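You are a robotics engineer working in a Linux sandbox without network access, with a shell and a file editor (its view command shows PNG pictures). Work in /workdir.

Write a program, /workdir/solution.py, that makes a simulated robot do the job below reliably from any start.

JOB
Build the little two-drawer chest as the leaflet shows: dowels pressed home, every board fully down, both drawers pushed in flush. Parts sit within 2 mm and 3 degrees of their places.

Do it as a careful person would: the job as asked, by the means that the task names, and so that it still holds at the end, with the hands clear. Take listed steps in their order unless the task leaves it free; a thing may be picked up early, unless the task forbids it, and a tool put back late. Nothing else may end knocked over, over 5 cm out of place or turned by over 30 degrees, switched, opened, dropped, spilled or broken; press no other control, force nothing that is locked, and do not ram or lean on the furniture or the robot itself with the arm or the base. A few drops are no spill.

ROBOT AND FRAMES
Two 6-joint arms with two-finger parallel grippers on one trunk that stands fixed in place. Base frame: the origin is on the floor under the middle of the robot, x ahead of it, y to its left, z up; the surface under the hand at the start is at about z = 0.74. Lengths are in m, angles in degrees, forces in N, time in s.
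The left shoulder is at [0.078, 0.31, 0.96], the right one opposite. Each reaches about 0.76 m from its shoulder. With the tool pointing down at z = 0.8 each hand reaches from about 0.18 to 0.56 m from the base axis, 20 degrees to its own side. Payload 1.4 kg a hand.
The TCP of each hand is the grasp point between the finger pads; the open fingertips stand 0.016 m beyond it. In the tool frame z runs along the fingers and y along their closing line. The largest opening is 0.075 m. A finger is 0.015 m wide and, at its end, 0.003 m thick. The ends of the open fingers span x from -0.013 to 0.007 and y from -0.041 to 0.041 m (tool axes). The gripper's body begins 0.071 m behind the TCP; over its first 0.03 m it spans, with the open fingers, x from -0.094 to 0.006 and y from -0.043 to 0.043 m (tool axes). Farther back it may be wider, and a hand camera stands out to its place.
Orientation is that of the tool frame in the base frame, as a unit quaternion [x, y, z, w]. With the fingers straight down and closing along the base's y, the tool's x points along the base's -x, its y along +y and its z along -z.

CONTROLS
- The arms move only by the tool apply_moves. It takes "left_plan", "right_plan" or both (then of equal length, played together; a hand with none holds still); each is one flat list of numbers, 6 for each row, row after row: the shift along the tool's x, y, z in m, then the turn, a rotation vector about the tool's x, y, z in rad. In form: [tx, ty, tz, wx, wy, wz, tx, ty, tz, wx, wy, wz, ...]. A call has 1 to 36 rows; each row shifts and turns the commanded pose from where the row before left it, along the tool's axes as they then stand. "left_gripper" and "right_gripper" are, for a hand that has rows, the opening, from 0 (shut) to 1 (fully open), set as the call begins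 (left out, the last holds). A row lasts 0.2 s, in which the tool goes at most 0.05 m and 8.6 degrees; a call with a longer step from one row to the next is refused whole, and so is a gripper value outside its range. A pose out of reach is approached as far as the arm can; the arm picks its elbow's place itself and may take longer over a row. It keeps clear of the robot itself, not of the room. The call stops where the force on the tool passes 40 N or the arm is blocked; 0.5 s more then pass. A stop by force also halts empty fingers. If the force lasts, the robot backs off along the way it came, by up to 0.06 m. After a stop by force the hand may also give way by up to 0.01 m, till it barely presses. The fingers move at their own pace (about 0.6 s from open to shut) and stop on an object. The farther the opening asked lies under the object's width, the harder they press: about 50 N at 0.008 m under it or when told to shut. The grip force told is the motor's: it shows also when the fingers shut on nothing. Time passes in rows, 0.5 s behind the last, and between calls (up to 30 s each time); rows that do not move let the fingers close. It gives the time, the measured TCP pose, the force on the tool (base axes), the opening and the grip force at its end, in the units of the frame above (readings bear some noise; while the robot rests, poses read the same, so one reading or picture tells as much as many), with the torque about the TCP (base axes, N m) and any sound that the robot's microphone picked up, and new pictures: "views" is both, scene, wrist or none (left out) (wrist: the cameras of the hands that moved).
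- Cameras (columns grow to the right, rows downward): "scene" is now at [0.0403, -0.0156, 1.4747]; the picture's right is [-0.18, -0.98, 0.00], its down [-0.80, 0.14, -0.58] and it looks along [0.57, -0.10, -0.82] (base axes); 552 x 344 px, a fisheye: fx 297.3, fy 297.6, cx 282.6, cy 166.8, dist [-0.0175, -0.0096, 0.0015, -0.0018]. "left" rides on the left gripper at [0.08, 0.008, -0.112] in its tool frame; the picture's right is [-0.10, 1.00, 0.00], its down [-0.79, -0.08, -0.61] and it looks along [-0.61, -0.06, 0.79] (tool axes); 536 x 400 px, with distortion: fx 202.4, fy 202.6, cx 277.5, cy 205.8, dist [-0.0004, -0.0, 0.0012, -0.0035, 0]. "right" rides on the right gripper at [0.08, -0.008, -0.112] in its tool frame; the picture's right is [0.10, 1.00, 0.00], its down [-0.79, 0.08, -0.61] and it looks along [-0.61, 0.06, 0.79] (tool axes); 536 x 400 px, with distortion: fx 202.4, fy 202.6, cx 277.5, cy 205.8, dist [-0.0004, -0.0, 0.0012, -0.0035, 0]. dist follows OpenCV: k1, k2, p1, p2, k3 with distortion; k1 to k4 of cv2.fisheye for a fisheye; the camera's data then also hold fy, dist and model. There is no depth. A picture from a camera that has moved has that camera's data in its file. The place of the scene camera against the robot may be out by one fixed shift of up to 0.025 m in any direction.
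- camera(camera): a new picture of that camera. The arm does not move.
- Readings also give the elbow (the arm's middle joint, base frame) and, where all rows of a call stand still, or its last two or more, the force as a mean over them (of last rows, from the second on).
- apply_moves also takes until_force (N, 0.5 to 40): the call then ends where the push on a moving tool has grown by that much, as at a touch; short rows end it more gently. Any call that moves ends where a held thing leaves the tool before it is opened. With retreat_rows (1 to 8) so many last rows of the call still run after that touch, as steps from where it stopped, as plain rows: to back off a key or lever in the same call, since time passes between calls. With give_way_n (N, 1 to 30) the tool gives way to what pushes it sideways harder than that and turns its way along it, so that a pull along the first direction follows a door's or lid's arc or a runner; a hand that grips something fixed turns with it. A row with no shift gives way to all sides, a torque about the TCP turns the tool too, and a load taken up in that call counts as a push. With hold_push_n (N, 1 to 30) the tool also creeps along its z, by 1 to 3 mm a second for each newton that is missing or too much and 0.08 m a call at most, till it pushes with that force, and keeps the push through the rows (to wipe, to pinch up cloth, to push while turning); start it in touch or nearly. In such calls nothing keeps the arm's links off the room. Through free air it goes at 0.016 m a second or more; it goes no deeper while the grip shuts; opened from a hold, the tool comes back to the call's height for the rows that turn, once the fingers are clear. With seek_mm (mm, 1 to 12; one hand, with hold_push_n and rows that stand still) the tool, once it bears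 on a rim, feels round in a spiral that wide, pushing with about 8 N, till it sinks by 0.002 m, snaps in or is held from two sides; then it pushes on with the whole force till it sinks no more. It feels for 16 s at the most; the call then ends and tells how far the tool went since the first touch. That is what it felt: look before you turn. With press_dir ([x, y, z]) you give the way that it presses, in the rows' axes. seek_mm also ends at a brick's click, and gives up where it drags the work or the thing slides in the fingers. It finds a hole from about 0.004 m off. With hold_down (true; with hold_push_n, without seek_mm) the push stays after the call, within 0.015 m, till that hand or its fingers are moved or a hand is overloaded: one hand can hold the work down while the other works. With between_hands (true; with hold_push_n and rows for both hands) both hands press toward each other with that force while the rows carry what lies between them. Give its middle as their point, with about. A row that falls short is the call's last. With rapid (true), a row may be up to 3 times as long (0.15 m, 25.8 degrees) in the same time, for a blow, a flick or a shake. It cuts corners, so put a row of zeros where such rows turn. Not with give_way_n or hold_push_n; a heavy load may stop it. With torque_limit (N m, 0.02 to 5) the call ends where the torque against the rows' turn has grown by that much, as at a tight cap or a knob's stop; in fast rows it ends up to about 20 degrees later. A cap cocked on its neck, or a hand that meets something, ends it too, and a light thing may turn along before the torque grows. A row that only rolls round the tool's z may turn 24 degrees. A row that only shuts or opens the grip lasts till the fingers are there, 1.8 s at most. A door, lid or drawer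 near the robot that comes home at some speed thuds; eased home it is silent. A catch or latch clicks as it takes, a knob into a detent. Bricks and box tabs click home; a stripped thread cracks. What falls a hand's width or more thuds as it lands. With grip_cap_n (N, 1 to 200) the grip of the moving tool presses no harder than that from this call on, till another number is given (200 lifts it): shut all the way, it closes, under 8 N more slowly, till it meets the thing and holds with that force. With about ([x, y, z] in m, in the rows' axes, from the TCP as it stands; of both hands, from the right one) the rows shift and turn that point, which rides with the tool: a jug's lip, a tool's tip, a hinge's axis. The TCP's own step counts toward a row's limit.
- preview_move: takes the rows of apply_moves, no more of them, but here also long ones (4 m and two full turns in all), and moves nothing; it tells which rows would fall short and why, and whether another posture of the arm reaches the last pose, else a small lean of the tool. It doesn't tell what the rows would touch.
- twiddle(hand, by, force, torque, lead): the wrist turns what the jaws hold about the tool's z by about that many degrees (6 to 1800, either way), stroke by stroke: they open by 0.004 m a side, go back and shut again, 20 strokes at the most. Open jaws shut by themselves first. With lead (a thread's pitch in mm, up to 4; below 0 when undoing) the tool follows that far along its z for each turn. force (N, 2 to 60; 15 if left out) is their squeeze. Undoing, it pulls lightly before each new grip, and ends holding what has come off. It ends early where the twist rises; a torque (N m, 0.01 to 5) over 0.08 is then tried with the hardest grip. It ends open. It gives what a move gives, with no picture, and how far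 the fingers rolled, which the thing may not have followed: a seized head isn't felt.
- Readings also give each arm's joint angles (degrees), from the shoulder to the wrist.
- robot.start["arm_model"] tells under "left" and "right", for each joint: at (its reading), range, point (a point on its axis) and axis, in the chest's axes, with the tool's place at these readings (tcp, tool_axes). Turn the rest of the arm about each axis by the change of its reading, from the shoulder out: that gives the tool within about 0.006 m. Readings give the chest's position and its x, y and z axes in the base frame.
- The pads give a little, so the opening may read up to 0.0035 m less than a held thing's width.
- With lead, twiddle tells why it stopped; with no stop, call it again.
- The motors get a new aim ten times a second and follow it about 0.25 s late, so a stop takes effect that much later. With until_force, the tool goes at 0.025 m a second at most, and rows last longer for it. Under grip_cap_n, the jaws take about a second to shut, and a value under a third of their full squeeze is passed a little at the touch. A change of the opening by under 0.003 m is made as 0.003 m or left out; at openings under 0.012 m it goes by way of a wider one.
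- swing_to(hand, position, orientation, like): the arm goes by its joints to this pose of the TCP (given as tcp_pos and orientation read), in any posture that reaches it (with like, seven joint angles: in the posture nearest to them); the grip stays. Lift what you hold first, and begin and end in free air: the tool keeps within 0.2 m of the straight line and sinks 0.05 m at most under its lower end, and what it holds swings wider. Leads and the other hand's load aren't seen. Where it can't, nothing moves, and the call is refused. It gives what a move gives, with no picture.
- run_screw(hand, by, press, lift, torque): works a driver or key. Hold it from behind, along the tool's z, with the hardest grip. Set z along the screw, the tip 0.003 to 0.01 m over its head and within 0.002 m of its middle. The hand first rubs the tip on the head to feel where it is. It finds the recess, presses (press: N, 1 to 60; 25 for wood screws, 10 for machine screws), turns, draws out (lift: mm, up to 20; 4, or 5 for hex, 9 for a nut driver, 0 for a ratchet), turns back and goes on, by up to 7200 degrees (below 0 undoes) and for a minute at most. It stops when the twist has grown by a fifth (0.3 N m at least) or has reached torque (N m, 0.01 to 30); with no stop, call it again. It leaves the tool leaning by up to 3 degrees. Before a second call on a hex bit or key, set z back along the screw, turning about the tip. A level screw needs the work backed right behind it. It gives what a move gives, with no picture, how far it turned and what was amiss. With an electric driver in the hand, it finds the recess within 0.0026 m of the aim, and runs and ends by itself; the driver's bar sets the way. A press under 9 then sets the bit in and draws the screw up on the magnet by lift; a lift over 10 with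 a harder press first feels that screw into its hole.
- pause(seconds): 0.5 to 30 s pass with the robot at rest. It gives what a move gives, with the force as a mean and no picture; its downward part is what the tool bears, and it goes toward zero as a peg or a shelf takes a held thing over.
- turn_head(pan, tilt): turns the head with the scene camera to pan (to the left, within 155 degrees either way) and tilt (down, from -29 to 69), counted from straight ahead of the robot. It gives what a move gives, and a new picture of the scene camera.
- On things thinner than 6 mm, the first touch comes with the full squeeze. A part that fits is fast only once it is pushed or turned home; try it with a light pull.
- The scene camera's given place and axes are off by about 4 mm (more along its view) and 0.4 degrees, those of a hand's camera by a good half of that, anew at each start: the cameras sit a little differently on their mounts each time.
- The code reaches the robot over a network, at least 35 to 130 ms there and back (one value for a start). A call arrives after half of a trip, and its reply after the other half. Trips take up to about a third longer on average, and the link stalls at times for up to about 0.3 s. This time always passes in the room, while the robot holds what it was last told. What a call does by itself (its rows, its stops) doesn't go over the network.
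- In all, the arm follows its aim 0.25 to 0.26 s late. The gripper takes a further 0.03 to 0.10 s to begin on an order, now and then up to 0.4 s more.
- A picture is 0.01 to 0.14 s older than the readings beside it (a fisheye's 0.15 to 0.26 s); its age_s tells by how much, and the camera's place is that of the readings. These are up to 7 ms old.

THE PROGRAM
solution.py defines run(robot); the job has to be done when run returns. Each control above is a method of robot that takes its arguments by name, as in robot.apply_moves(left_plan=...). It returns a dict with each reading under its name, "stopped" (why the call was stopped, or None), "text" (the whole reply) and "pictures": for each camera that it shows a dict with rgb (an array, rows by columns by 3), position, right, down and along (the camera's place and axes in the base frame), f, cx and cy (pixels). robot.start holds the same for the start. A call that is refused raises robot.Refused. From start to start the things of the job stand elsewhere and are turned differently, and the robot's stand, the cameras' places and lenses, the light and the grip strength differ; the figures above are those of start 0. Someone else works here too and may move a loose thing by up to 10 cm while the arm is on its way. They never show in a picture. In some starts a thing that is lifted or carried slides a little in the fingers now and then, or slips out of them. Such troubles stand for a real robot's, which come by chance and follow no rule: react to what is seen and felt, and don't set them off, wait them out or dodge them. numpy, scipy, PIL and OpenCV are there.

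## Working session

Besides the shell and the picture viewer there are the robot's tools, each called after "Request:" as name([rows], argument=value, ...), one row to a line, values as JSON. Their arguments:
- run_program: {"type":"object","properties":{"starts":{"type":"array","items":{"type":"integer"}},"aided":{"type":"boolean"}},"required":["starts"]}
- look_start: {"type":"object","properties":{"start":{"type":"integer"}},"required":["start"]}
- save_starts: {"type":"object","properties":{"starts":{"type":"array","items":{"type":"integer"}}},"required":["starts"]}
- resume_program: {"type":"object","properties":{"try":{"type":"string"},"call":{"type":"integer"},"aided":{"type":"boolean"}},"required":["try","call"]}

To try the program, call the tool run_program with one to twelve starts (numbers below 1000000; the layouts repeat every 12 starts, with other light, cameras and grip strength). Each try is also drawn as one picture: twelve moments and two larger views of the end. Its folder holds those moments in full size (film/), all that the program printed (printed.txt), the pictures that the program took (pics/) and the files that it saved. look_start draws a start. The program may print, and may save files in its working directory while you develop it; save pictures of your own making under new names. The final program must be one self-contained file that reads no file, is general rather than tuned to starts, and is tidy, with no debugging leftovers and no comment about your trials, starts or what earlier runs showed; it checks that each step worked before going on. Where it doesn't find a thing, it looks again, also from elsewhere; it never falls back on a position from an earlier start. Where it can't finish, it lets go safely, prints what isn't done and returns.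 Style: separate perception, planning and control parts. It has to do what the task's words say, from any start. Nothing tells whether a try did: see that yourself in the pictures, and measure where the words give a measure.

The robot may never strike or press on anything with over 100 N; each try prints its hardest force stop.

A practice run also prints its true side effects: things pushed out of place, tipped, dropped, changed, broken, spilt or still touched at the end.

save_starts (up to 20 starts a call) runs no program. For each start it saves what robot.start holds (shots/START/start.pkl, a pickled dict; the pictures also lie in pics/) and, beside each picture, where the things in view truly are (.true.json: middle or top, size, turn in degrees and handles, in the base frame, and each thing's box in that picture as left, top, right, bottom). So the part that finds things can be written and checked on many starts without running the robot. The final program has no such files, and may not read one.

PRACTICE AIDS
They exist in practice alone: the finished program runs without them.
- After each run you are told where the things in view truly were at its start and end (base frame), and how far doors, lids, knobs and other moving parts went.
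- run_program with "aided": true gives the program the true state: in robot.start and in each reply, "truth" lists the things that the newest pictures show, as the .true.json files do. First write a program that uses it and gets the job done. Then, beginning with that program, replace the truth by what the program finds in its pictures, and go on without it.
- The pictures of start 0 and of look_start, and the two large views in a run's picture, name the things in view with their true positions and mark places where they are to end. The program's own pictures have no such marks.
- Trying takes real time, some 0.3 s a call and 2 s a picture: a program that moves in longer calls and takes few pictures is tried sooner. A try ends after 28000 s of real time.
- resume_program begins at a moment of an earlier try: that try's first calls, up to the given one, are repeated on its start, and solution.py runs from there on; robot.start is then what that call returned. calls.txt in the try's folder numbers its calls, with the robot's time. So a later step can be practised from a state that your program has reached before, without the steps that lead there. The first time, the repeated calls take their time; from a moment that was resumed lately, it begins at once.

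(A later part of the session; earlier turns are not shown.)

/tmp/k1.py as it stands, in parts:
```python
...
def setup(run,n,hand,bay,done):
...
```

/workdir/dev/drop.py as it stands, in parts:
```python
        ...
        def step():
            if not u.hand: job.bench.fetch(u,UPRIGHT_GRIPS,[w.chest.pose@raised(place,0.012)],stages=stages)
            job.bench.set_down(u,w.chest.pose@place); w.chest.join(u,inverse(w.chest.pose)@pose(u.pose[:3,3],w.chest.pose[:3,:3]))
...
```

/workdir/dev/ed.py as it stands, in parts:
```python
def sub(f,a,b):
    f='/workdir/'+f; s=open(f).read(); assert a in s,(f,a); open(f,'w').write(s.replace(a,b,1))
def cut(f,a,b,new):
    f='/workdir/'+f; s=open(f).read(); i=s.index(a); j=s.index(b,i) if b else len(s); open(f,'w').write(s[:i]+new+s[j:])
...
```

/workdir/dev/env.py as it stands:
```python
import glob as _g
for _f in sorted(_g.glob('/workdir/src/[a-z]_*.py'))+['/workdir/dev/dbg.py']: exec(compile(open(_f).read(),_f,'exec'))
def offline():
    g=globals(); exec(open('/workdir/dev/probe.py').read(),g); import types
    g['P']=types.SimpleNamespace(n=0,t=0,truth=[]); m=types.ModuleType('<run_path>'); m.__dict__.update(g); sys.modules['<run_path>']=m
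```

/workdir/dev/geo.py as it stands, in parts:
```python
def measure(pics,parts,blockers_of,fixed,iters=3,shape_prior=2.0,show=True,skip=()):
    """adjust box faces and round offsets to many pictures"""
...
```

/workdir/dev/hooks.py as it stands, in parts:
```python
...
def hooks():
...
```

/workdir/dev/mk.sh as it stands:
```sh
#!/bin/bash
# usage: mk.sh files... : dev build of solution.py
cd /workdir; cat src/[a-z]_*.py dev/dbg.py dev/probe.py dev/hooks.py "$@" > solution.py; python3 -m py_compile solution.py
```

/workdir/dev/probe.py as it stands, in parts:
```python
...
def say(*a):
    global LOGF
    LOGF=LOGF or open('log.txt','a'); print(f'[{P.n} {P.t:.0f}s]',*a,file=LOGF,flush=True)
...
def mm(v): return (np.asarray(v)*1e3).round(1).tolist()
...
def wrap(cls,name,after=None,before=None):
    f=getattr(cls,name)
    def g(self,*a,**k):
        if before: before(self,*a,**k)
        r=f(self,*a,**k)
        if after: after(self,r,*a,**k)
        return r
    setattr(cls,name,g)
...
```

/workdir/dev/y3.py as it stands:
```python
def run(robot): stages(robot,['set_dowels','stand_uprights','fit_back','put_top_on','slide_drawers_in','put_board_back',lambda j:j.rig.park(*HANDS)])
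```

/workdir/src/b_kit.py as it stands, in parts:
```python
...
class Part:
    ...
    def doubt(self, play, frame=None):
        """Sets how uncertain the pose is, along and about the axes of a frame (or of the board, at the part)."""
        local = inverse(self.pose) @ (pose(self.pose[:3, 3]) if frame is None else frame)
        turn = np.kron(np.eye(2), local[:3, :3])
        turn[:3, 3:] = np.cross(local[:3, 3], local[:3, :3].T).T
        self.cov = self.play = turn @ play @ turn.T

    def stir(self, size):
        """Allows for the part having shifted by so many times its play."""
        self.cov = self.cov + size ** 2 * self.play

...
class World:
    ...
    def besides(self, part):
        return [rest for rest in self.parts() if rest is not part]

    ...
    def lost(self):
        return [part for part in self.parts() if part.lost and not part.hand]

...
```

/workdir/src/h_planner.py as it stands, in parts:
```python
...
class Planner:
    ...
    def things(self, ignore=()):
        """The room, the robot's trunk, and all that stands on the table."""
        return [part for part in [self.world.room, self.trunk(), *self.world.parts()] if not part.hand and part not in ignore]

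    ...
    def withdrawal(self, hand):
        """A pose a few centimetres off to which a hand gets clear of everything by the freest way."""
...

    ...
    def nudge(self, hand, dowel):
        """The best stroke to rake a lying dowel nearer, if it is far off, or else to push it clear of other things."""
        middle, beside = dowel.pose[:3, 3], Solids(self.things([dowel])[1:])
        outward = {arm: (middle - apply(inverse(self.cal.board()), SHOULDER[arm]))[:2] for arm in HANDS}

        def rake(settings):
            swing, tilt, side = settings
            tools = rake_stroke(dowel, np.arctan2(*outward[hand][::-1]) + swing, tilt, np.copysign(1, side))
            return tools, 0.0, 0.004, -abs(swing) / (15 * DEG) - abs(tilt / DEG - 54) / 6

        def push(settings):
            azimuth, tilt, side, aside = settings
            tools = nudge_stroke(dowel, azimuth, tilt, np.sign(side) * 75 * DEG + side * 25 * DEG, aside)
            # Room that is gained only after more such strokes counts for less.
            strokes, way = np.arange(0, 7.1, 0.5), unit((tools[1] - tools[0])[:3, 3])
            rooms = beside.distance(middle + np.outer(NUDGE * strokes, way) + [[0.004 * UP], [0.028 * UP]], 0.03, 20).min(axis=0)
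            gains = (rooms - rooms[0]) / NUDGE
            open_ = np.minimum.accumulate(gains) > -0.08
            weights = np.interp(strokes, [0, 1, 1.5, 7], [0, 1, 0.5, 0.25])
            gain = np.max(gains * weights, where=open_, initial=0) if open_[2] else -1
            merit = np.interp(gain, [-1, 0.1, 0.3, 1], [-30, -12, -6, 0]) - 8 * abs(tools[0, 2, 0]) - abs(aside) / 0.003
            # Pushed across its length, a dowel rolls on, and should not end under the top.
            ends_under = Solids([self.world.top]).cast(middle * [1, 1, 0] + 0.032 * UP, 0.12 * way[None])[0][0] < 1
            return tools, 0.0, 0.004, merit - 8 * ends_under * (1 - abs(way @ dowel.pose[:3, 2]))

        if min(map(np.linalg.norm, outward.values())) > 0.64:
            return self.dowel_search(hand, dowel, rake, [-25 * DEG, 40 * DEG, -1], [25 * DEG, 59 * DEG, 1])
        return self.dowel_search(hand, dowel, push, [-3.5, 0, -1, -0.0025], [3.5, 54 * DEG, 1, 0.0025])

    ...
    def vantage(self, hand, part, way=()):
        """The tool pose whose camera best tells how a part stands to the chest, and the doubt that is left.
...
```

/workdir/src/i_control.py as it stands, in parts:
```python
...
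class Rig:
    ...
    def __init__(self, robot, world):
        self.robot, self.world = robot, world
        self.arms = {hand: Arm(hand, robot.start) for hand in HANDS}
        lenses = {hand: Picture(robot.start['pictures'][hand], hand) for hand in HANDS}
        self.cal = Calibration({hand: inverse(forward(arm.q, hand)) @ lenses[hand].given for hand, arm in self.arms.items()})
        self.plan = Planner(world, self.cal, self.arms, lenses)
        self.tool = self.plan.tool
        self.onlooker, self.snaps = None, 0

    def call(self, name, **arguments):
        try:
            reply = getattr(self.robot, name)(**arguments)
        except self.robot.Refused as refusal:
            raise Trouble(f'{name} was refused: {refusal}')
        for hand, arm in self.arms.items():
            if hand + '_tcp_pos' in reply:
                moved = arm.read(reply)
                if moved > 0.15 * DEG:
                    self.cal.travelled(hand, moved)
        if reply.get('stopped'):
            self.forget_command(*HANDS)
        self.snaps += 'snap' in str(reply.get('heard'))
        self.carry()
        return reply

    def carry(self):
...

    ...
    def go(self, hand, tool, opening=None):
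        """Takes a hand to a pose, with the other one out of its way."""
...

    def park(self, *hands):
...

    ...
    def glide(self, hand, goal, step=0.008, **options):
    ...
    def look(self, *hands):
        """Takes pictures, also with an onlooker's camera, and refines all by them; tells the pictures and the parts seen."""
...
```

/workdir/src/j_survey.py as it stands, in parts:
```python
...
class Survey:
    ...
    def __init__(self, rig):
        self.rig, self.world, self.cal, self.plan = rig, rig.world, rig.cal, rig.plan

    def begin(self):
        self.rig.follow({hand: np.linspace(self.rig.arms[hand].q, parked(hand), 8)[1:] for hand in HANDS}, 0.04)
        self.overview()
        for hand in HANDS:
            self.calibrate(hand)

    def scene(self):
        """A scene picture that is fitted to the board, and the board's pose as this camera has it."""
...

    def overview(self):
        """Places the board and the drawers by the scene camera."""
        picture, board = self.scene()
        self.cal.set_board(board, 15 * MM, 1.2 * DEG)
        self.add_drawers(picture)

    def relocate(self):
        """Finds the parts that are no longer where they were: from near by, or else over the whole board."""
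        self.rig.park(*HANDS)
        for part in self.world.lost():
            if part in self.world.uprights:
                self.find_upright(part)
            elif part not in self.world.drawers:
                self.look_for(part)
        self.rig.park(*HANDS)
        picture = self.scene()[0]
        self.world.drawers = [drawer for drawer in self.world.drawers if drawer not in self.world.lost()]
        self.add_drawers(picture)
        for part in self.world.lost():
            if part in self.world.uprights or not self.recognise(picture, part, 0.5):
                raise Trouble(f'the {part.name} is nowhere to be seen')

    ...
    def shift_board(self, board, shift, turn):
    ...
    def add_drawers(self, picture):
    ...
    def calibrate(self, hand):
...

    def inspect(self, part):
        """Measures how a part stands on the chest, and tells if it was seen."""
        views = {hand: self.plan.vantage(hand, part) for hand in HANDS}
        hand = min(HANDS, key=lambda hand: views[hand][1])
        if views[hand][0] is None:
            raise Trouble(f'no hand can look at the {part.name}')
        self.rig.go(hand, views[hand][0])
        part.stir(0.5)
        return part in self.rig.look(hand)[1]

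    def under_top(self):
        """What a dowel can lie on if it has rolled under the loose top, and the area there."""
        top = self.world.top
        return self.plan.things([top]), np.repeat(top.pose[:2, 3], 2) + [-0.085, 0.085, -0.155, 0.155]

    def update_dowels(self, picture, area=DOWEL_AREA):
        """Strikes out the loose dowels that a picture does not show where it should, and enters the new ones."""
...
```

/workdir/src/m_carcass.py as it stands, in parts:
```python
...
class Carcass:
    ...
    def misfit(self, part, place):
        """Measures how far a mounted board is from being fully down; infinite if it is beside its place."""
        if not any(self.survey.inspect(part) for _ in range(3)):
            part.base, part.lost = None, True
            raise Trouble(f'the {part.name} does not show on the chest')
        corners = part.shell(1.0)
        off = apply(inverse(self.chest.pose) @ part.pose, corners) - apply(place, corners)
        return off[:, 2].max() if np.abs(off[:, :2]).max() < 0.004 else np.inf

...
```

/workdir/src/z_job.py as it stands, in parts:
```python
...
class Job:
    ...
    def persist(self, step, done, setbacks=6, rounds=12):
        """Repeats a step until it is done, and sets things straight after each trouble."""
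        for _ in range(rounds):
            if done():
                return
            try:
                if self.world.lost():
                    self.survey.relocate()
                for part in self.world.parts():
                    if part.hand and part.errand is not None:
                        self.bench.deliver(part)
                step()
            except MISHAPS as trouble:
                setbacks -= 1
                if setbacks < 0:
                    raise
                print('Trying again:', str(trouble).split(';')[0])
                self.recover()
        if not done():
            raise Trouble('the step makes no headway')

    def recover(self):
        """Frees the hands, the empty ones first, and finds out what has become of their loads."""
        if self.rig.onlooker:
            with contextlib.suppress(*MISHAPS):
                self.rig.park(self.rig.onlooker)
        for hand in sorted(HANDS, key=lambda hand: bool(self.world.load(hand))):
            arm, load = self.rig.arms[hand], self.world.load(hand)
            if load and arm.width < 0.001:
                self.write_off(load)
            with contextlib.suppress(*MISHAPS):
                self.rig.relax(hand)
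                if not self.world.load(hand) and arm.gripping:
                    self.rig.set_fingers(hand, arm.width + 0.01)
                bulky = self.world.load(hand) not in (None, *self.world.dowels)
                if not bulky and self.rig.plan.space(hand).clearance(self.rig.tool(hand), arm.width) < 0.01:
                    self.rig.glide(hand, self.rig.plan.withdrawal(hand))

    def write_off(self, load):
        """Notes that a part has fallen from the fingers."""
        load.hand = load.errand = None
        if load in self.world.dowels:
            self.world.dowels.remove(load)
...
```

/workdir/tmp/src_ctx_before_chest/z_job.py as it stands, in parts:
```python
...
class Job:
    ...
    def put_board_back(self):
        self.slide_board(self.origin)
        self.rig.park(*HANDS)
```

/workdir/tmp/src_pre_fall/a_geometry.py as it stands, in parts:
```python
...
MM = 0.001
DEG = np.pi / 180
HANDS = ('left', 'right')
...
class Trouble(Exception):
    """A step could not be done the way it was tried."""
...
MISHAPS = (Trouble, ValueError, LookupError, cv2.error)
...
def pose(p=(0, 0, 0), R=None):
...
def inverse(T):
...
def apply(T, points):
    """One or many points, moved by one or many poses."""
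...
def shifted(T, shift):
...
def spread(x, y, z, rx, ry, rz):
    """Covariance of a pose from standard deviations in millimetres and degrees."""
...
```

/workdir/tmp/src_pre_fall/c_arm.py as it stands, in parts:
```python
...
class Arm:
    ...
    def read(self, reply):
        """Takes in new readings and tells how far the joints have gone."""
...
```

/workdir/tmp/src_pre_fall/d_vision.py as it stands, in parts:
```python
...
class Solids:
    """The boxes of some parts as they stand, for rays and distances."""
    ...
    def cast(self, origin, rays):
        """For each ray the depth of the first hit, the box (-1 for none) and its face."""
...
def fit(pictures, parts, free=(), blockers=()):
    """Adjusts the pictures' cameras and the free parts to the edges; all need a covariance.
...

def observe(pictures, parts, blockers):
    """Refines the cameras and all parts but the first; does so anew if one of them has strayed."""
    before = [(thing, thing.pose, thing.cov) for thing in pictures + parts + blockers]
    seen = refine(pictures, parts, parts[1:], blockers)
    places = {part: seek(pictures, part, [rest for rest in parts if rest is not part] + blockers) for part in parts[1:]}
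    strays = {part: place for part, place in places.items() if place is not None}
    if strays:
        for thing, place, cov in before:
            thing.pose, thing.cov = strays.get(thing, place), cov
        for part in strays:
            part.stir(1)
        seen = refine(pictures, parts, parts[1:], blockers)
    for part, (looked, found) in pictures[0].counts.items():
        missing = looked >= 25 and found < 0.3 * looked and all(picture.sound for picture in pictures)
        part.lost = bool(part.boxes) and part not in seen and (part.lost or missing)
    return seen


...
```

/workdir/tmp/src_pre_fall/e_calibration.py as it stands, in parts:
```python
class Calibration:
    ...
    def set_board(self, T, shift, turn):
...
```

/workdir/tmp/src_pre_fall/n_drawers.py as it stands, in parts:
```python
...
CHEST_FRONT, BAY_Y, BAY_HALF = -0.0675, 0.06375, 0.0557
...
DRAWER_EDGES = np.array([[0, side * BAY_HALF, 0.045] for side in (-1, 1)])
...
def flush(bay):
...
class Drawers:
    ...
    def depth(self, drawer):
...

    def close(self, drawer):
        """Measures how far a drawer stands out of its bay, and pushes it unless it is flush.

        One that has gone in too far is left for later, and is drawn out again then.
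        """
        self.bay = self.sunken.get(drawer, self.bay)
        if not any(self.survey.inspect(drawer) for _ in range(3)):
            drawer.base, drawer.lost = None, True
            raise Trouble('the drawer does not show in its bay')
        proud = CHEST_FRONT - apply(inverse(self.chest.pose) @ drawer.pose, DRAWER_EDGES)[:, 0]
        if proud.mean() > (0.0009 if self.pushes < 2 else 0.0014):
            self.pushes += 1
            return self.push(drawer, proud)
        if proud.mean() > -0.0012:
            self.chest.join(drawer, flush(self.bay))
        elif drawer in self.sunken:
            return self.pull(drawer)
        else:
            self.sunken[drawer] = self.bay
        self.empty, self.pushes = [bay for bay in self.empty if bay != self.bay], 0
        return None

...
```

```bash
cd /workdir; cat > /tmp/e2.py <<'EOF'
exec(open('/workdir/dev/ed.py').read()); Z='src/z_job.py'
cut(J,'    def inspect(self, part):','    def under_top','''    def inspect(self, part):
        """Measures how a part stands on the chest, and gives the picture."""
        for _ in range(3):
            views = {hand: self.plan.vantage(hand, part) for hand in HANDS}
            hand = min(HANDS, key=lambda hand: views[hand][1])
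            if views[hand][0] is None:
                raise Trouble(f'no hand can look at the {part.name}')
            self.rig.go(hand, views[hand][0])
            part.stir(0.5)
            pictures, seen = self.rig.look(hand)
            if part in seen:
                return pictures[0]
        part.base, part.lost = None, True
        raise Trouble(f'the {part.name} does not show on the chest')

''')
sub(M,'''        if not any(self.survey.inspect(part) for _ in range(3)):
            part.base, part.lost = None, True
            raise Trouble(f'the {part.name} does not show on the chest')
        corners''','''        self.survey.inspect(part)
        corners''')
cut(N,'    def close(self, drawer):','        if proud.mean() > (0.0009','''    def measure(self, drawer):
        """How far the two edges of a drawer stand out of its bay."""
        picture = self.survey.inspect(drawer)
        # The edges of a drawer that has gone in too far are easily taken for those of the bay.
        starts = [drawer.pose @ pose((deeper, 0, 0)) for deeper in (0, 0.0025, 0.0045)]
        twin = likeliest(picture, drawer, self.world.besides(drawer), starts, spread(1, 0.8, 0.2, 0.1, 0.1, 0.4))
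        if self.depth(twin) > CHEST_FRONT + 0.0023:
            drawer.pose = twin.pose
        return CHEST_FRONT - apply(inverse(self.chest.pose) @ drawer.pose, DRAWER_EDGES)[:, 0]

    def close(self, drawer):
        """Pushes on a drawer unless it is flush; one that has gone in too far is left for later, and drawn out again then."""
        self.bay = self.sunken.get(drawer, self.bay)
        proud = self.measure(drawer)
''')
sub(D,'''def observe(pictures''','''def likeliest(picture, part, others, starts, play):
    """Fits copies of a part from several places, and gives the one that the edges bear out best."""
    def support(twin):
        trial = copy.copy(picture)
        twin.doubt(play)
        looked, _ = fit([trial], [twin], [twin], list(map(copy.copy, others + picture.blockers)))[twin]
        return trial.outline.trust.sum() / max(looked, 20)

    return max(map(part.at, starts), key=support)


def observe(pictures''')
sub(H,'''        middle, beside = dowel.pose[:3, 3], Solids(self.things([dowel])[1:])
''','''        middle, beside, top = dowel.pose[:3, 3], Solids(self.things([dowel])[1:]), Solids([self.world.top])
''')
sub(H,"ends_under = Solids([self.world.top]).cast(","ends_under = top.cast(")
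sub(J,'''        self.rig, self.world, self.cal, self.plan = rig, rig.world, rig.cal, rig.plan
''','''        self.rig, self.world, self.cal, self.plan = rig, rig.world, rig.cal, rig.plan
        self.scene_error = np.zeros(3)
''')
sub(J,'''        self.overview()
        for hand in HANDS:
            self.calibrate(hand)
''','''        picture, board = self.scene()
        self.cal.set_board(board, 15 * MM, 1.2 * DEG)
        self.add_drawers(picture)
        for hand in HANDS:
            self.calibrate(hand)
        self.scene_error = (board - self.cal.board())[:3, 3]
''')
cut(J,'    def overview(self):','    def relocate','''    def check_board(self):
        """Makes sure by the scene camera that the work board lies where it is thought to."""
        board = shifted(self.scene()[1], -self.scene_error)
        if np.linalg.norm((board - self.cal.board())[:2, 3]) > 0.02:
            self.shift_board(board, 10 * MM, DEG)

''')
sub(J,'''        self.rig.park(*HANDS)
        for part in self.world.lost():
            if part in self.world.uprights:
                self.find_upright''','''        self.rig.park(*HANDS)
        self.check_board()
        for part in self.world.lost():
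            if part in self.world.uprights:
                self.find_upright''')
EOF
python3 /tmp/e2.py; grep -n "overview\|inspect" dev/*.py src/*.py | cut -c1-170; awk 'length>130' src/*.py; cat dev/hooks.py | cut -c1-260
```

```text
src/j_survey.py:164:    def inspect(self, part):
src/m_carcass.py:234:        self.survey.inspect(part)
src/n_drawers.py:97:        picture = self.survey.inspect(drawer)
def show(d): return mm(d.pose[:3,3])
def pose_txt(T): return mm(T[:3,3]),(rotvec(T[:3,:3])/DEG).round(1).tolist()
def desc(part,T): return mm(apply(T,[part.middle()[0],0,0.0425])),(Rotation.from_matrix(T[:3,:3]).as_euler('ZYX')/DEG).round().tolist(),round(np.arccos(min(T[2,2],1))/DEG)
def rel(s,p): return pose_txt(inverse(s.world.chest.pose)@p.pose)
def hooks():
    for n in ('lay_out','hand_over','insert','drive'):
        wrap(Dowelling,n,before=lambda s,*a,n=n:say('==',n,*[(d.hand,mm(d.grip[:3,3]),d.grip[:3,2].round(2).tolist(),mm(s.overlap(d))) for d in a[:1]],*a[1:2]))
    for n in ('pick','nudge'):
        wrap(Dowelling,n,before=lambda s,d,c,*a,n=n:say('==',n,show(d),true_of(d)[0],c.hand,round(c.score,1),*a,'known',len(s.world.loose_dowels()),'empty',len(s.empty)))
    wrap(Survey,'find_dowels',lambda s,r,*a,**k:say('dowels',[(show(d),true_of(d)[0]) for d in s.world.loose_dowels()]))
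    wrap(Rig,'set_fingers',lambda s,r,h,o,**k:say('fingers',h[0],mm(o),mm(r),'tip',mm(apply(s.tool(h),TIP_MIDDLE))))
    wrap(Rig,'press',lambda s,r,h,*a,**k:say('press',h[0],a,r,P.force[h],mm(apply(s.tool(h),TIP_MIDDLE)),[pose_txt(d.pose) for d in s.world.parts() if d.hand]))
    def bd(s,r,d,start,f):
        foot=apply(d.pose,DOWEL_END); h=min(s.empty,key=lambda h:np.linalg.norm(s.mouth(h)-foot))
        say('bear',d.hand[0],f,'foot',mm(foot-s.mouth(h)),'tilt',(d.pose[:2,2]/DEG).round(1).tolist(),P.force[d.hand],s.rig.snaps,'true',true_of(d),true_of(s.world.chest))
    wrap(Dowelling,'bear_down',bd)
    def lk(s,r,*h):
        if 'insert' in [sys._getframe(i).f_code.co_name for i in (2,3)] and sys._getframe(2).f_code.co_name in ('insert','g'):
            d=s.world.load(h[0]); foot=apply(inverse(s.world.chest.pose)@d.pose,DOWEL_END)/MM; hole=min(HOLES,key=lambda h:np.linalg.norm(foot[:2]-h))
            say('entry',d.hand[0],(foot-[*hole,17]).round(1).tolist(),'tilt',(d.pose[:2,2]/DEG).round(1).tolist(),P.force[d.hand],true_of(d),true_of(s.world.chest))
    wrap(Rig,'look',lk)
    wrap(Bench,'take',before=lambda s,p,c,*a:say('== take',p.name,pose_txt(p.pose),true_of(p),c.hand,round(c.score,1),mm(c.tool[:3,3]),c.tool[:3,2].round(2)))
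    wrap(Bench,'pass_on',before=lambda s,p,c,T:say('== pass_on',pose_txt(T),p.name,c.hand,round(c.score,1),mm(c.tool[:3,3]),c.tool[:3,2].round(2)))
    wrap(Bench,'set_down',before=lambda s,p,T:say('== set_down',p.name,pose_txt(T)))
    wrap(Bench,'hover',lambda s,r,p,*a,**k:say('hover',p.name,rel(s,p),true_of(p),'q',(s.rig.arms[p.hand].q/DEG).round().tolist()))
    wrap(Bench,'push_down',before=lambda s,p,f:say('== push_down',mm(p),f))
    wrap(Carcass,'misfit',lambda s,r,p,*a:say('== misfit',p.name,mm(r),rel(s,p),true_of(p),'chest',pose_txt(s.chest.pose),true_of(s.chest)))
    wrap(Carcass,'lower',lambda s,r,p,pl,h,*a:say('lower',p.name,mm(h),'stays',mm(r),rel(s,p),P.force[p.hand]))
    wrap(Planner,'vantage',lambda s,r,h,p,*a:say('vantage',h[0],p.name,mm(r[1]),r[0] is not None and mm((r[0]@inverse(s.cal.fingers[h]))[:3,3])))
    wrap(Survey,'relocate',lambda s,r:say('== relocated',[(p.name,pose_txt(p.pose)) for p in s.world.drawers+[s.world.top]]),lambda s:say('== relocate',[p.name for p in s.world.parts() if p.lost]))
    wrap(Drawers,'push',before=lambda s,p,proud:say('== push',mm(proud),rel(s,p),true_of(p),true_of(s.chest)))
    wrap(Drawers,'pull',before=lambda s,p:say('== pull',rel(s,p),true_of(p),true_of(s.chest)))
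    wrap(Chest,'join',before=lambda s,p,T:say('== join',p.name,pose_txt(inverse(s.pose)@p.pose),true_of(p),pose_txt(s.pose),true_of(s)))
    wrap(Bench,'slide_board',lambda s,r,g:say('== slid',mm(g[:2,3]),mm(s.cal.board()[:2,3]),true_board() is not None and pose_txt(true_board())))
    wrap(Rig,'glide',lambda s,r,h,*a,**k:[say('glide',d.name,pose_txt(inverse(s.world.chest.pose)@d.pose) if d.name=='drawer' else mm(apply(inverse(s.world.chest.pose)@d.pose,BACK_FEET)-np.array([0.057,0,0.092])),P.force[h]) for d in s.world.parts() if d.hand=
    wrap(Rig,'follow',lambda s,r,paths,*a,**k:len(paths)==2 and s.world.room and say('both',[mm(s.tool(h)[:3,3]) for h in HANDS],P.force))
    wrap(Rig,'move',lambda s,r,h,*a,**k:r or say('wary',h[0],mm(s.tool(h)[:3,3])))
    wrap(Job,'next_stop',lambda s,r,g,*a:say('next_stop',mm(g[:2,3]),r is not None and mm(r[:2,3]),[round(s.rig.plan.handle(h,np.eye(4)).score,1) for h in HANDS]))
    wrap(Job,'recover',before=lambda s:say('== recover','' if sys.exc_info()[0] is Trouble else traceback.format_exc()))
    wrap(Survey,'recognise',lambda s,r,pic,p,*a:say('== recognise',p.name,pic.hand,r,pose_txt(p.pose),true_of(p)))
    wrap(Survey,'find_upright',lambda s,r,p:say('== found',p.name,not p.lost,desc(p,p.pose),true_of(p)))
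    wrap(Planner,'salvage',lambda s,c,p:say('== salvage',c and (c.hand,round(c.score,1),mm(c.opening),'tip',mm(apply(c.tool,TIP_MIDDLE)),c.tool[:3,2].round(2).tolist(),(p.pose@c.tool)[:3,2].round(2).tolist())))
    wrap(Planner,'shove',lambda s,c,p:say('== shove',c and (c.hand,round(c.score,1),mm(apply(c.tool,TIP_MIDDLE)),mm(apply(c.end,TIP_MIDDLE)),c.tool[:3,2].round(2).tolist())))
    wrap(Righting,'pick_up',lambda s,r,p,c:say('== picked',desc(p,p.pose),true_of(p),'tip',mm(apply(inverse(p.grip),TIP_MIDDLE)),p.grip[2,:3].round(2).tolist()))
    wrap(Survey,'still_there',lambda s,r,d:say('== still_there',show(d),r))
    wrap(Rig,'forget_command',before=lambda s,*h:len(h)==1 and sys._getframe(2).f_code.co_name=='move' and say('DESYNC',h,((s.arms[h[0]].command-s.arms[h[0]].q)/DEG).round(1)))
def stages(robot,names,ck=None):
    instrument(robot); hooks(); name=''
    try:
        job=load(ck) if ck else Job(P)
        if not ck: job.survey.begin()
        for name in names:
            (getattr(job,name) if isinstance(name,str) else lambda:name(job))(); name=getattr(name,'__name__',name); keep(job,name); print(name,P.n,round(P.t),end='; ')
    except Exception: say(traceback.format_exc()); print('FAILED',name,traceback.format_exc()[-200:])
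    finally: finish()
```

```bash
cd /workdir; cat > /tmp/e3.py <<'EOF'
exec(open('/workdir/dev/ed.py').read()); Z='src/z_job.py'
sub(J,'''        self.check_board()
        for part in self.world.lost():''','''        for part in self.world.lost():''')
sub(J,'''        board = shifted(self.scene()[1], -self.scene_error)
''','''        self.rig.park(*HANDS)
        board = shifted(self.scene()[1], -self.scene_error)
''')
sub(I,"self.onlooker, self.snaps = None, 0","self.onlooker, self.snaps, self.unsound = None, 0, 0")
sub(I,'''        self.carry()
        return pictures, seen''','''        self.carry()
        self.unsound = 0 if any(picture.sound for picture in pictures) else self.unsound + 1
        return pictures, seen''')
sub(Z,'''                    self.rig.glide(hand, self.rig.plan.withdrawal(hand))

''','''                    self.rig.glide(hand, self.rig.plan.withdrawal(hand))
        if self.rig.unsound > 1:
            with contextlib.suppress(*MISHAPS):
                self.survey.check_board()

''')
sub(Z,'''"""Frees the hands, the empty ones first, and finds out what has become of their loads."""''','''"""Frees the hands, the empty ones first, and finds out what has become of their loads and of the work board."""''')
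sub('dev/hooks.py',"    wrap(Survey,'still_there'","    wrap(Survey,'scene',lambda s,r:say('== scene',mm((r[1]-s.cal.board())[:2,3]-s.scene_error[:2]),s.rig.unsound))\n    wrap(Survey,'still_there'")
EOF
python3 /tmp/e3.py; awk 'length>130' src/*.py; for r in 196; do grep -n "TROUBLE\| look \|recover\|relocate" runs/046_start$r/log.txt | awk -F: '$1>0' | grep -A14 -m1 "robot's body" | cut -c1-150; done; dev/mk.sh dev/y3.py; (timeout 280 python3 dev/mock.py 0 3 > /tmp/m0.txt 2>&1 &  timeout 280 python3 dev/mock.py 5 7 > /tmp/m1.txt 2>&1; wait); tail -n 5 /tmp/m0.txt /tmp/m1.txt | cut -c1-250
```

```text
==> /tmp/m0.txt <==
layout 3: set_dowels 674 1103; stand_uprights 872 1429; fit_back 933 1538; put_top_on 985 1627; FAILED slide_drawers_in (copy.copy, others + picture.blockers)))[twin]
                                                                          ^^^^^^^^^^^^^^^^
AttributeError: 'NoneType' object has no attribute 'blockers'

calls 1042 t 1719.9999999999982 cpu 32

==> /tmp/m1.txt <==
layout 7: set_dowels 755 1270; stand_uprights 948 1596; fit_back 1012 1714; put_top_on 1065 1806; FAILED slide_drawers_in (copy.copy, others + picture.blockers)))[twin]
                                                                          ^^^^^^^^^^^^^^^^
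AttributeError: 'NoneType' object has no attribute 'blockers'

calls 1125 t 1907.6000000000017 cpu 45
```

```bash
cd /workdir; grep -n "def look\|spot_\|scene" dev/mock.py | cut -c1-200; grep -n "TROUBLE" runs/046_start196/log.txt | head -4; n=$(grep -n -m1 "TROUBLE" runs/046_start196/log.txt | cut -d: -f1); sed -n "$n,+26p" runs/046_start196/log.txt | cut -c1-150
```

```text
34:[49 100s] TROUBLE right hand out of reach, approached as far as the arm can
47:[63 120s] TROUBLE the left fingers have missed their hold
58:[73 134s] TROUBLE the left fingers have missed their hold
72:[90 159s] TROUBLE the left fingers have missed their hold
[49 100s] TROUBLE right hand out of reach, approached as far as the arm can
[49 100s] == recover 
[52 102s] fingers l 26.3 26.2 tip [-164.5, 325.2, 10.3]
[56 107s] fingers r 39.8 40.0 tip [-184.2, -176.4, 2.5]
[57 109s] next_stop [405.0, 197.5] [405.0, 197.5] [np.float64(-0.6), np.float64(-1.4)]
[57 109s] next_stop [405.0, 197.5] [405.0, 197.5] [np.float64(-0.6), np.float64(-1.4)]
[59 113s]   stray partition (36, 11) [-15.4, -1.7, -0.3] 2.9
[59 113s]   stray right side (27, 9) [-14.4, -0.5, -0.3] 0.6
[59 113s] look l [(82, 185)] unseen [('chest', (21, 6)), ('left side', (19, 7)), ('top', (35, 3))]
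[59 113s] settle l [0.3, -0.0, 0.8]
[60 116s] settle l [0.4, -0.9, 0.3]
[61 117s] look l [(73, 143)] unseen [('right side', (36, 17)), ('back', (17, 7)), ('top', (21, 7))]
[63 120s] fingers l 0.0 2.2 tip [-74.7, 323.7, 9.5]
[63 120s] TROUBLE the left fingers have missed their hold
[63 120s] == recover 
[65 122s] fingers l 12.2 12.2 tip [-74.7, 323.9, 9.8]
[67 125s] next_stop [405.0, 197.5] [405.0, 197.5] [np.float64(-0.6), np.float64(-1.4)]
[67 125s] next_stop [405.0, 197.5] [405.0, 197.5] [np.float64(-0.6), np.float64(-1.4)]
[69 128s] look l [(76, 177)] unseen [('chest', (21, 5)), ('left side', (17, 8)), ('top', (33, 5))]
[69 128s] settle l [-0.7, 0.7, -0.9]
[70 131s] settle l [0.3, 0.8, 1.0]
[71 131s]   stray top (21, 6) [-1.9, -9.6, 0.2] 0.2
[71 131s] look l [(71, 143)] unseen [('right side', (36, 16)), ('back', (19, 7)), ('top', (19, 9))]
[73 134s] fingers l 0.0 2.2 tip [-74.4, 323.3, 8.7]
[73 134s] TROUBLE the left fingers have missed their hold
[73 134s] == recover 
[75 136s] fingers l 12.2 12.2 tip [-74.5, 323.4, 8.9]
```

```bash
cd /workdir; cat > /tmp/e4.py <<'EOF'
exec(open('/workdir/dev/ed.py').read()); Z='src/z_job.py'
sub(I,"self.onlooker, self.snaps, self.unsound = None, 0, 0","self.onlooker, self.snaps = None, 0")
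sub(I,'''        self.unsound = 0 if any(picture.sound for picture in pictures) else self.unsound + 1
''','')
sub(Z,'''        if self.rig.unsound > 1:
            with contextlib.suppress(*MISHAPS):
                self.survey.check_board()
''','')
sub(Z,'''"""Frees the hands, the empty ones first, and finds out what has become of their loads and of the work board."""''','''"""Frees the hands, the empty ones first, and finds out what has become of their loads."""''')
sub(Z,'''        for _ in range(rounds):
            if done():''','''        in_a_row = 0
        for _ in range(rounds):
            if done():''')
sub(Z,'''            try:
                if self.world.lost():
                    self.survey.relocate()''','''            try:
                if in_a_row == 2 and not any(map(self.world.load, HANDS)):
                    self.survey.check_board()
                if self.world.lost():
                    self.survey.relocate()''')
sub(Z,'''                step()
            except MISHAPS as trouble:
                setbacks -= 1
''','''                step()
                in_a_row = 0
            except MISHAPS as trouble:
                setbacks, in_a_row = setbacks - 1, in_a_row + 1
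''')
sub('dev/hooks.py',",s.rig.unsound))","))")
EOF
python3 /tmp/e4.py; cat dev/mock.py | cut -c1-220
```

```text
# usage: python3 dev/mock.py layouts... : runs solution.py (dev build) against a kinematic stand-in
import sys,os,pickle
exec(compile(open('/workdir/solution.py').read(),'/workdir/solution.py','exec'))
LAY=pickle.load(open('/tmp/lay.pkl','rb'))
class Mock:
    class Refused(Exception): pass
    def __init__(s,st):
        s.B,s.T,A,s.seats=LAY[st]; s.q={h:A[h]['q'] for h in HANDS}; s.w={h:0.075 for h in HANDS}; s.t=0; s.shut=0.006; s.sink=0.012
        s.start=s.reply(); s.start['pictures']={h:s.pic(h) for h in HANDS}
    def pic(s,h):
        T=forward(s.q[h],h)@s.seats[h]
        return dict(rgb=np.zeros((400,536,3),np.uint8),f=202,cx=277,cy=205,position=T[:3,3],right=T[:3,0],down=T[:3,1],along=T[:3,2])
    def reply(s):
        r={'t':s.t,'stopped':None,'truth':[]}
        for h in HANDS:
            pl,_,T=chain(s.q[h],h); q=s.q[h]/DEG; sd=-1 if h=='left' else 1
            r.update({h+'_tcp_pos':T[:3,3],h+'_orientation':Rotation.from_matrix(T[:3,:3]).as_quat(),h+'_elbow':pl[2],h+'_width':s.w[h],h+'_wrist_force':[0,0,0],h+'_grasp_force':0,
              h+'_joint angles':[sd*q[0],q[1],0,q[2],q[3],sd*q[4]+90,sd*q[5]]})
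        return r
    def apply_moves(s,**k):
        out={}
        for h in HANDS:
            if h+'_plan' in k:
                rows=np.reshape(k[h+'_plan'],(-1,6)); T=forward(s.q[h],h)
                assert 1<=len(rows)<=36 and np.all(np.isfinite(rows)),rows
                if np.linalg.norm(rows[:,:3],axis=1).max()>0.05 or np.linalg.norm(rows[:,3:],axis=1).max()>8.6*DEG: raise s.Refused('long row')
                if 'hold_push_n' in k: rows=np.vstack([rows,np.r_[np.array(k['press_dir'])*s.sink,0,0,0]]); out['heard']='snap'
                for row in rows:
                    T=T@step_pose(row); q=backward(T,h)
                    if joint_room(q)<-4.5*DEG or apply(T,np.array([[.1,y,-.138] for y in (-.022,.022)]))[:,0].min()<0.155 and 0.1<abs(T[1,3])<0.45: out[h+' hand out of reach']=str(q/DEG); break
                    s.q[h]=q
                if h+'_gripper' in k: s.w[h]=k[h+'_gripper']*0.075 or s.shut
        s.t+=0.2*len(rows)+0.6; return {**s.reply(),**out}
    def swing_to(s,**k): s.t+=0.8; return s.reply()
    def pause(s,seconds): s.t+=seconds; return s.reply()
def m_begin(sv):
    r=P.robot; w=sv.world; sv.cal.set_board(r.B,0,0)
    sv.rig.follow({h:np.linspace(sv.rig.arms[h].q,parked(h),8)[1:] for h in HANDS},0.04)
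    for t in r.T:
        if 'drawer' in t['name']: w.drawers.append(make_drawer(inverse(r.B)@pose([*t['centre'][:2],0.749],rot_z((t['yaw']+90)*DEG))@pose([-0.0495,0,0])))
def m_find(sv,*a,**k):
    r=P.robot
    for t in r.T:
        if 'dowel' in t['name'] and not t.get('given'):
            t['given']=1; T=pose(t['centre'],rot_z((t['yaw']+90)*DEG)@rot_y(np.pi/2*(t['tilt']>45))); table=t['foot_top_z'][0]<0.747
            T[2,3]=0.744 if table else 0.753 if t['tilt']>45 else T[2,3]
            sv.world.dowels.append(make_dowel(inverse(sv.cal.board() if table else r.B)@T))
def m_look(rig,*hands):
    rig.hold_still(*hands); return [None],rig.world.parts()
def m_grip(b,hand,*widths): 
    P.robot.shut=widths[0]-0.001
    if len(widths)==2 and abs(P.robot.dowel.pose[:3,2]@b.rig.tool(hand)[:3,1])>0.9: P.robot.shut=0.028
wrap(Dowelling,'clamp',before=lambda s,h,d:setattr(P.robot,'dowel',d))
def m_nudged(dw,r,d,push):
    d.pose=shifted(d.pose,0.55*(push.end-push.tool)[:3,3]); say('stroke',mm((push.end-push.tool)[:3,3]),'tilt',round(np.arccos(-push.tool[2,2])/DEG),(dw.plan.cal.joints(push.hand,push.tool)/DEG).round())
    if d not in dw.world.dowels: dw.world.dowels.append(d)
wrap(Dowelling,'nudge',m_nudged); wrap(Carcass,'mount',before=lambda s,p,g,pegs:setattr(P.robot,'sink',pegs-0.008))
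wrap(Carcass,'thread',before=lambda s,*a:setattr(P.robot,'sink',0.008))
wrap(Carcass,'misfit',before=lambda s,p,g,*a:setattr(p,'pose',s.chest.pose@g))
wrap(Dowelling,'bear_down',lambda s,r,d,st,f:setattr(s.rig,'snaps',s.rig.snaps+((st-s.rig.tool(d.hand))[2,3]>0.005)))
after_look=lambda *a:None
_course=Rig.course; Rig.course=lambda s,h,g,force=0,**k:_course(s,h,g,**k)
Survey.begin=m_begin; Survey.find_dowels=m_find; Survey.update_dowels=lambda *a:None; Rig.look=m_look; wrap(Bench,'grip',before=m_grip)
if os.path.exists('/workdir/dev/mock2.py'): exec(open('/workdir/dev/mock2.py').read())
keep=lambda *a:None; true_board=lambda:P.robot.B
for st in map(int,sys.argv[1:]):
    sys.stdout.flush()
    if os.fork()==0:
        os.makedirs(f'/tmp/mock{st}',exist_ok=True); os.chdir(f'/tmp/mock{st}'); os.system('rm -f log.txt'); print('layout',st,end=': ')
        run(Mock(st)); sys.stdout.flush(); os._exit(0)
    os.wait()
```

```bash
cd /workdir; sed -i 's/^after_look=lambda \*a:None/after_look=lambda *a:None; likeliest=lambda pic,part,*a:part; Survey.check_board=lambda s:say("check_board")/' dev/mock.py; dev/mk.sh dev/y3.py; (timeout 400 python3 dev/mock.py 0 3 6 9 > /tmp/m0.txt 2>&1 &  timeout 400 python3 dev/mock.py 5 7 1 4 > /tmp/m1.txt 2>&1; wait); cat /tmp/m0.txt /tmp/m1.txt | cut -c1-250; cat > /tmp/k3.py <<'EOF'
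__name__='x'; exec(open('/tmp/k1.py').read())
for run,n,hand,bay,done in (('046_start191',942,'left',BAY_Y,[-BAY_Y]),('046_start197',824,'left',-BAY_Y,[]),('046_start197',910,'left',BAY_Y,[-BAY_Y])):
    job,p,d,seen=setup(run,n,hand,bay,done); w=job.world; d.pose=w.chest.pose@flush(bay)
    job.survey.inspect=lambda d:p
    t=time.time(); print(run,job.drawers.measure(d)/MM,time.time()-t)
EOF
python3 /tmp/k3.py
```

```text
layout 0: set_dowels 792 1320; stand_uprights 991 1646; fit_back 1051 1757; put_top_on 1104 1852; slide_drawers_in 1293 2166; put_board_back 1332 2234; <lambda> 1334 2241; calls 1334 t 2241.4000000000055 cpu 73
layout 3: set_dowels 674 1103; stand_uprights 872 1429; fit_back 933 1538; put_top_on 985 1627; slide_drawers_in 1153 1914; put_board_back 1187 1974; <lambda> 1189 1981; calls 1189 t 1981.2000000000005 cpu 46
layout 6: set_dowels 722 1188; stand_uprights 945 1546; fit_back 1032 1702; put_top_on 1086 1794; slide_drawers_in 1264 2103; put_board_back 1298 2163; <lambda> 1300 2170; calls 1300 t 2170.200000000007 cpu 60
layout 9: set_dowels 692 1148; stand_uprights 893 1461; fit_back 956 1577; put_top_on 1012 1673; slide_drawers_in 1206 2007; put_board_back 1239 2061; <lambda> 1241 2068; calls 1241 t 2068.2000000000025 cpu 53
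layout 5: set_dowels 668 1079; stand_uprights 861 1396; fit_back 925 1510; put_top_on 978 1598; slide_drawers_in 1165 1922; put_board_back 1202 1987; <lambda> 1204 1994; calls 1204 t 1994.2000000000012 cpu 44
layout 7: set_dowels 755 1270; stand_uprights 948 1596; fit_back 1012 1714; put_top_on 1065 1806; slide_drawers_in 1271 2150; put_board_back 1303 2202; <lambda> 1305 2210; calls 1305 t 2209.6000000000095 cpu 59
layout 1: set_dowels 714 1175; stand_uprights 908 1501; fit_back 971 1615; put_top_on 1022 1696; slide_drawers_in 1213 2028; put_board_back 1249 2086; <lambda> 1251 2094; calls 1251 t 2093.6000000000063 cpu 53
layout 4: set_dowels 759 1254; stand_uprights 940 1549; fit_back 1005 1670; put_top_on 1058 1760; slide_drawers_in 1287 2142; put_board_back 1318 2194; <lambda> 1320 2201; calls 1320 t 2201.4000000000024 cpu 51
046_start191 [-2.8023 -2.4466] 0.03279376029968262
046_start197 [-3.0111 -3.6696] 0.044724464416503906
046_start197 [0. 0.] 0.03200721740722656
```

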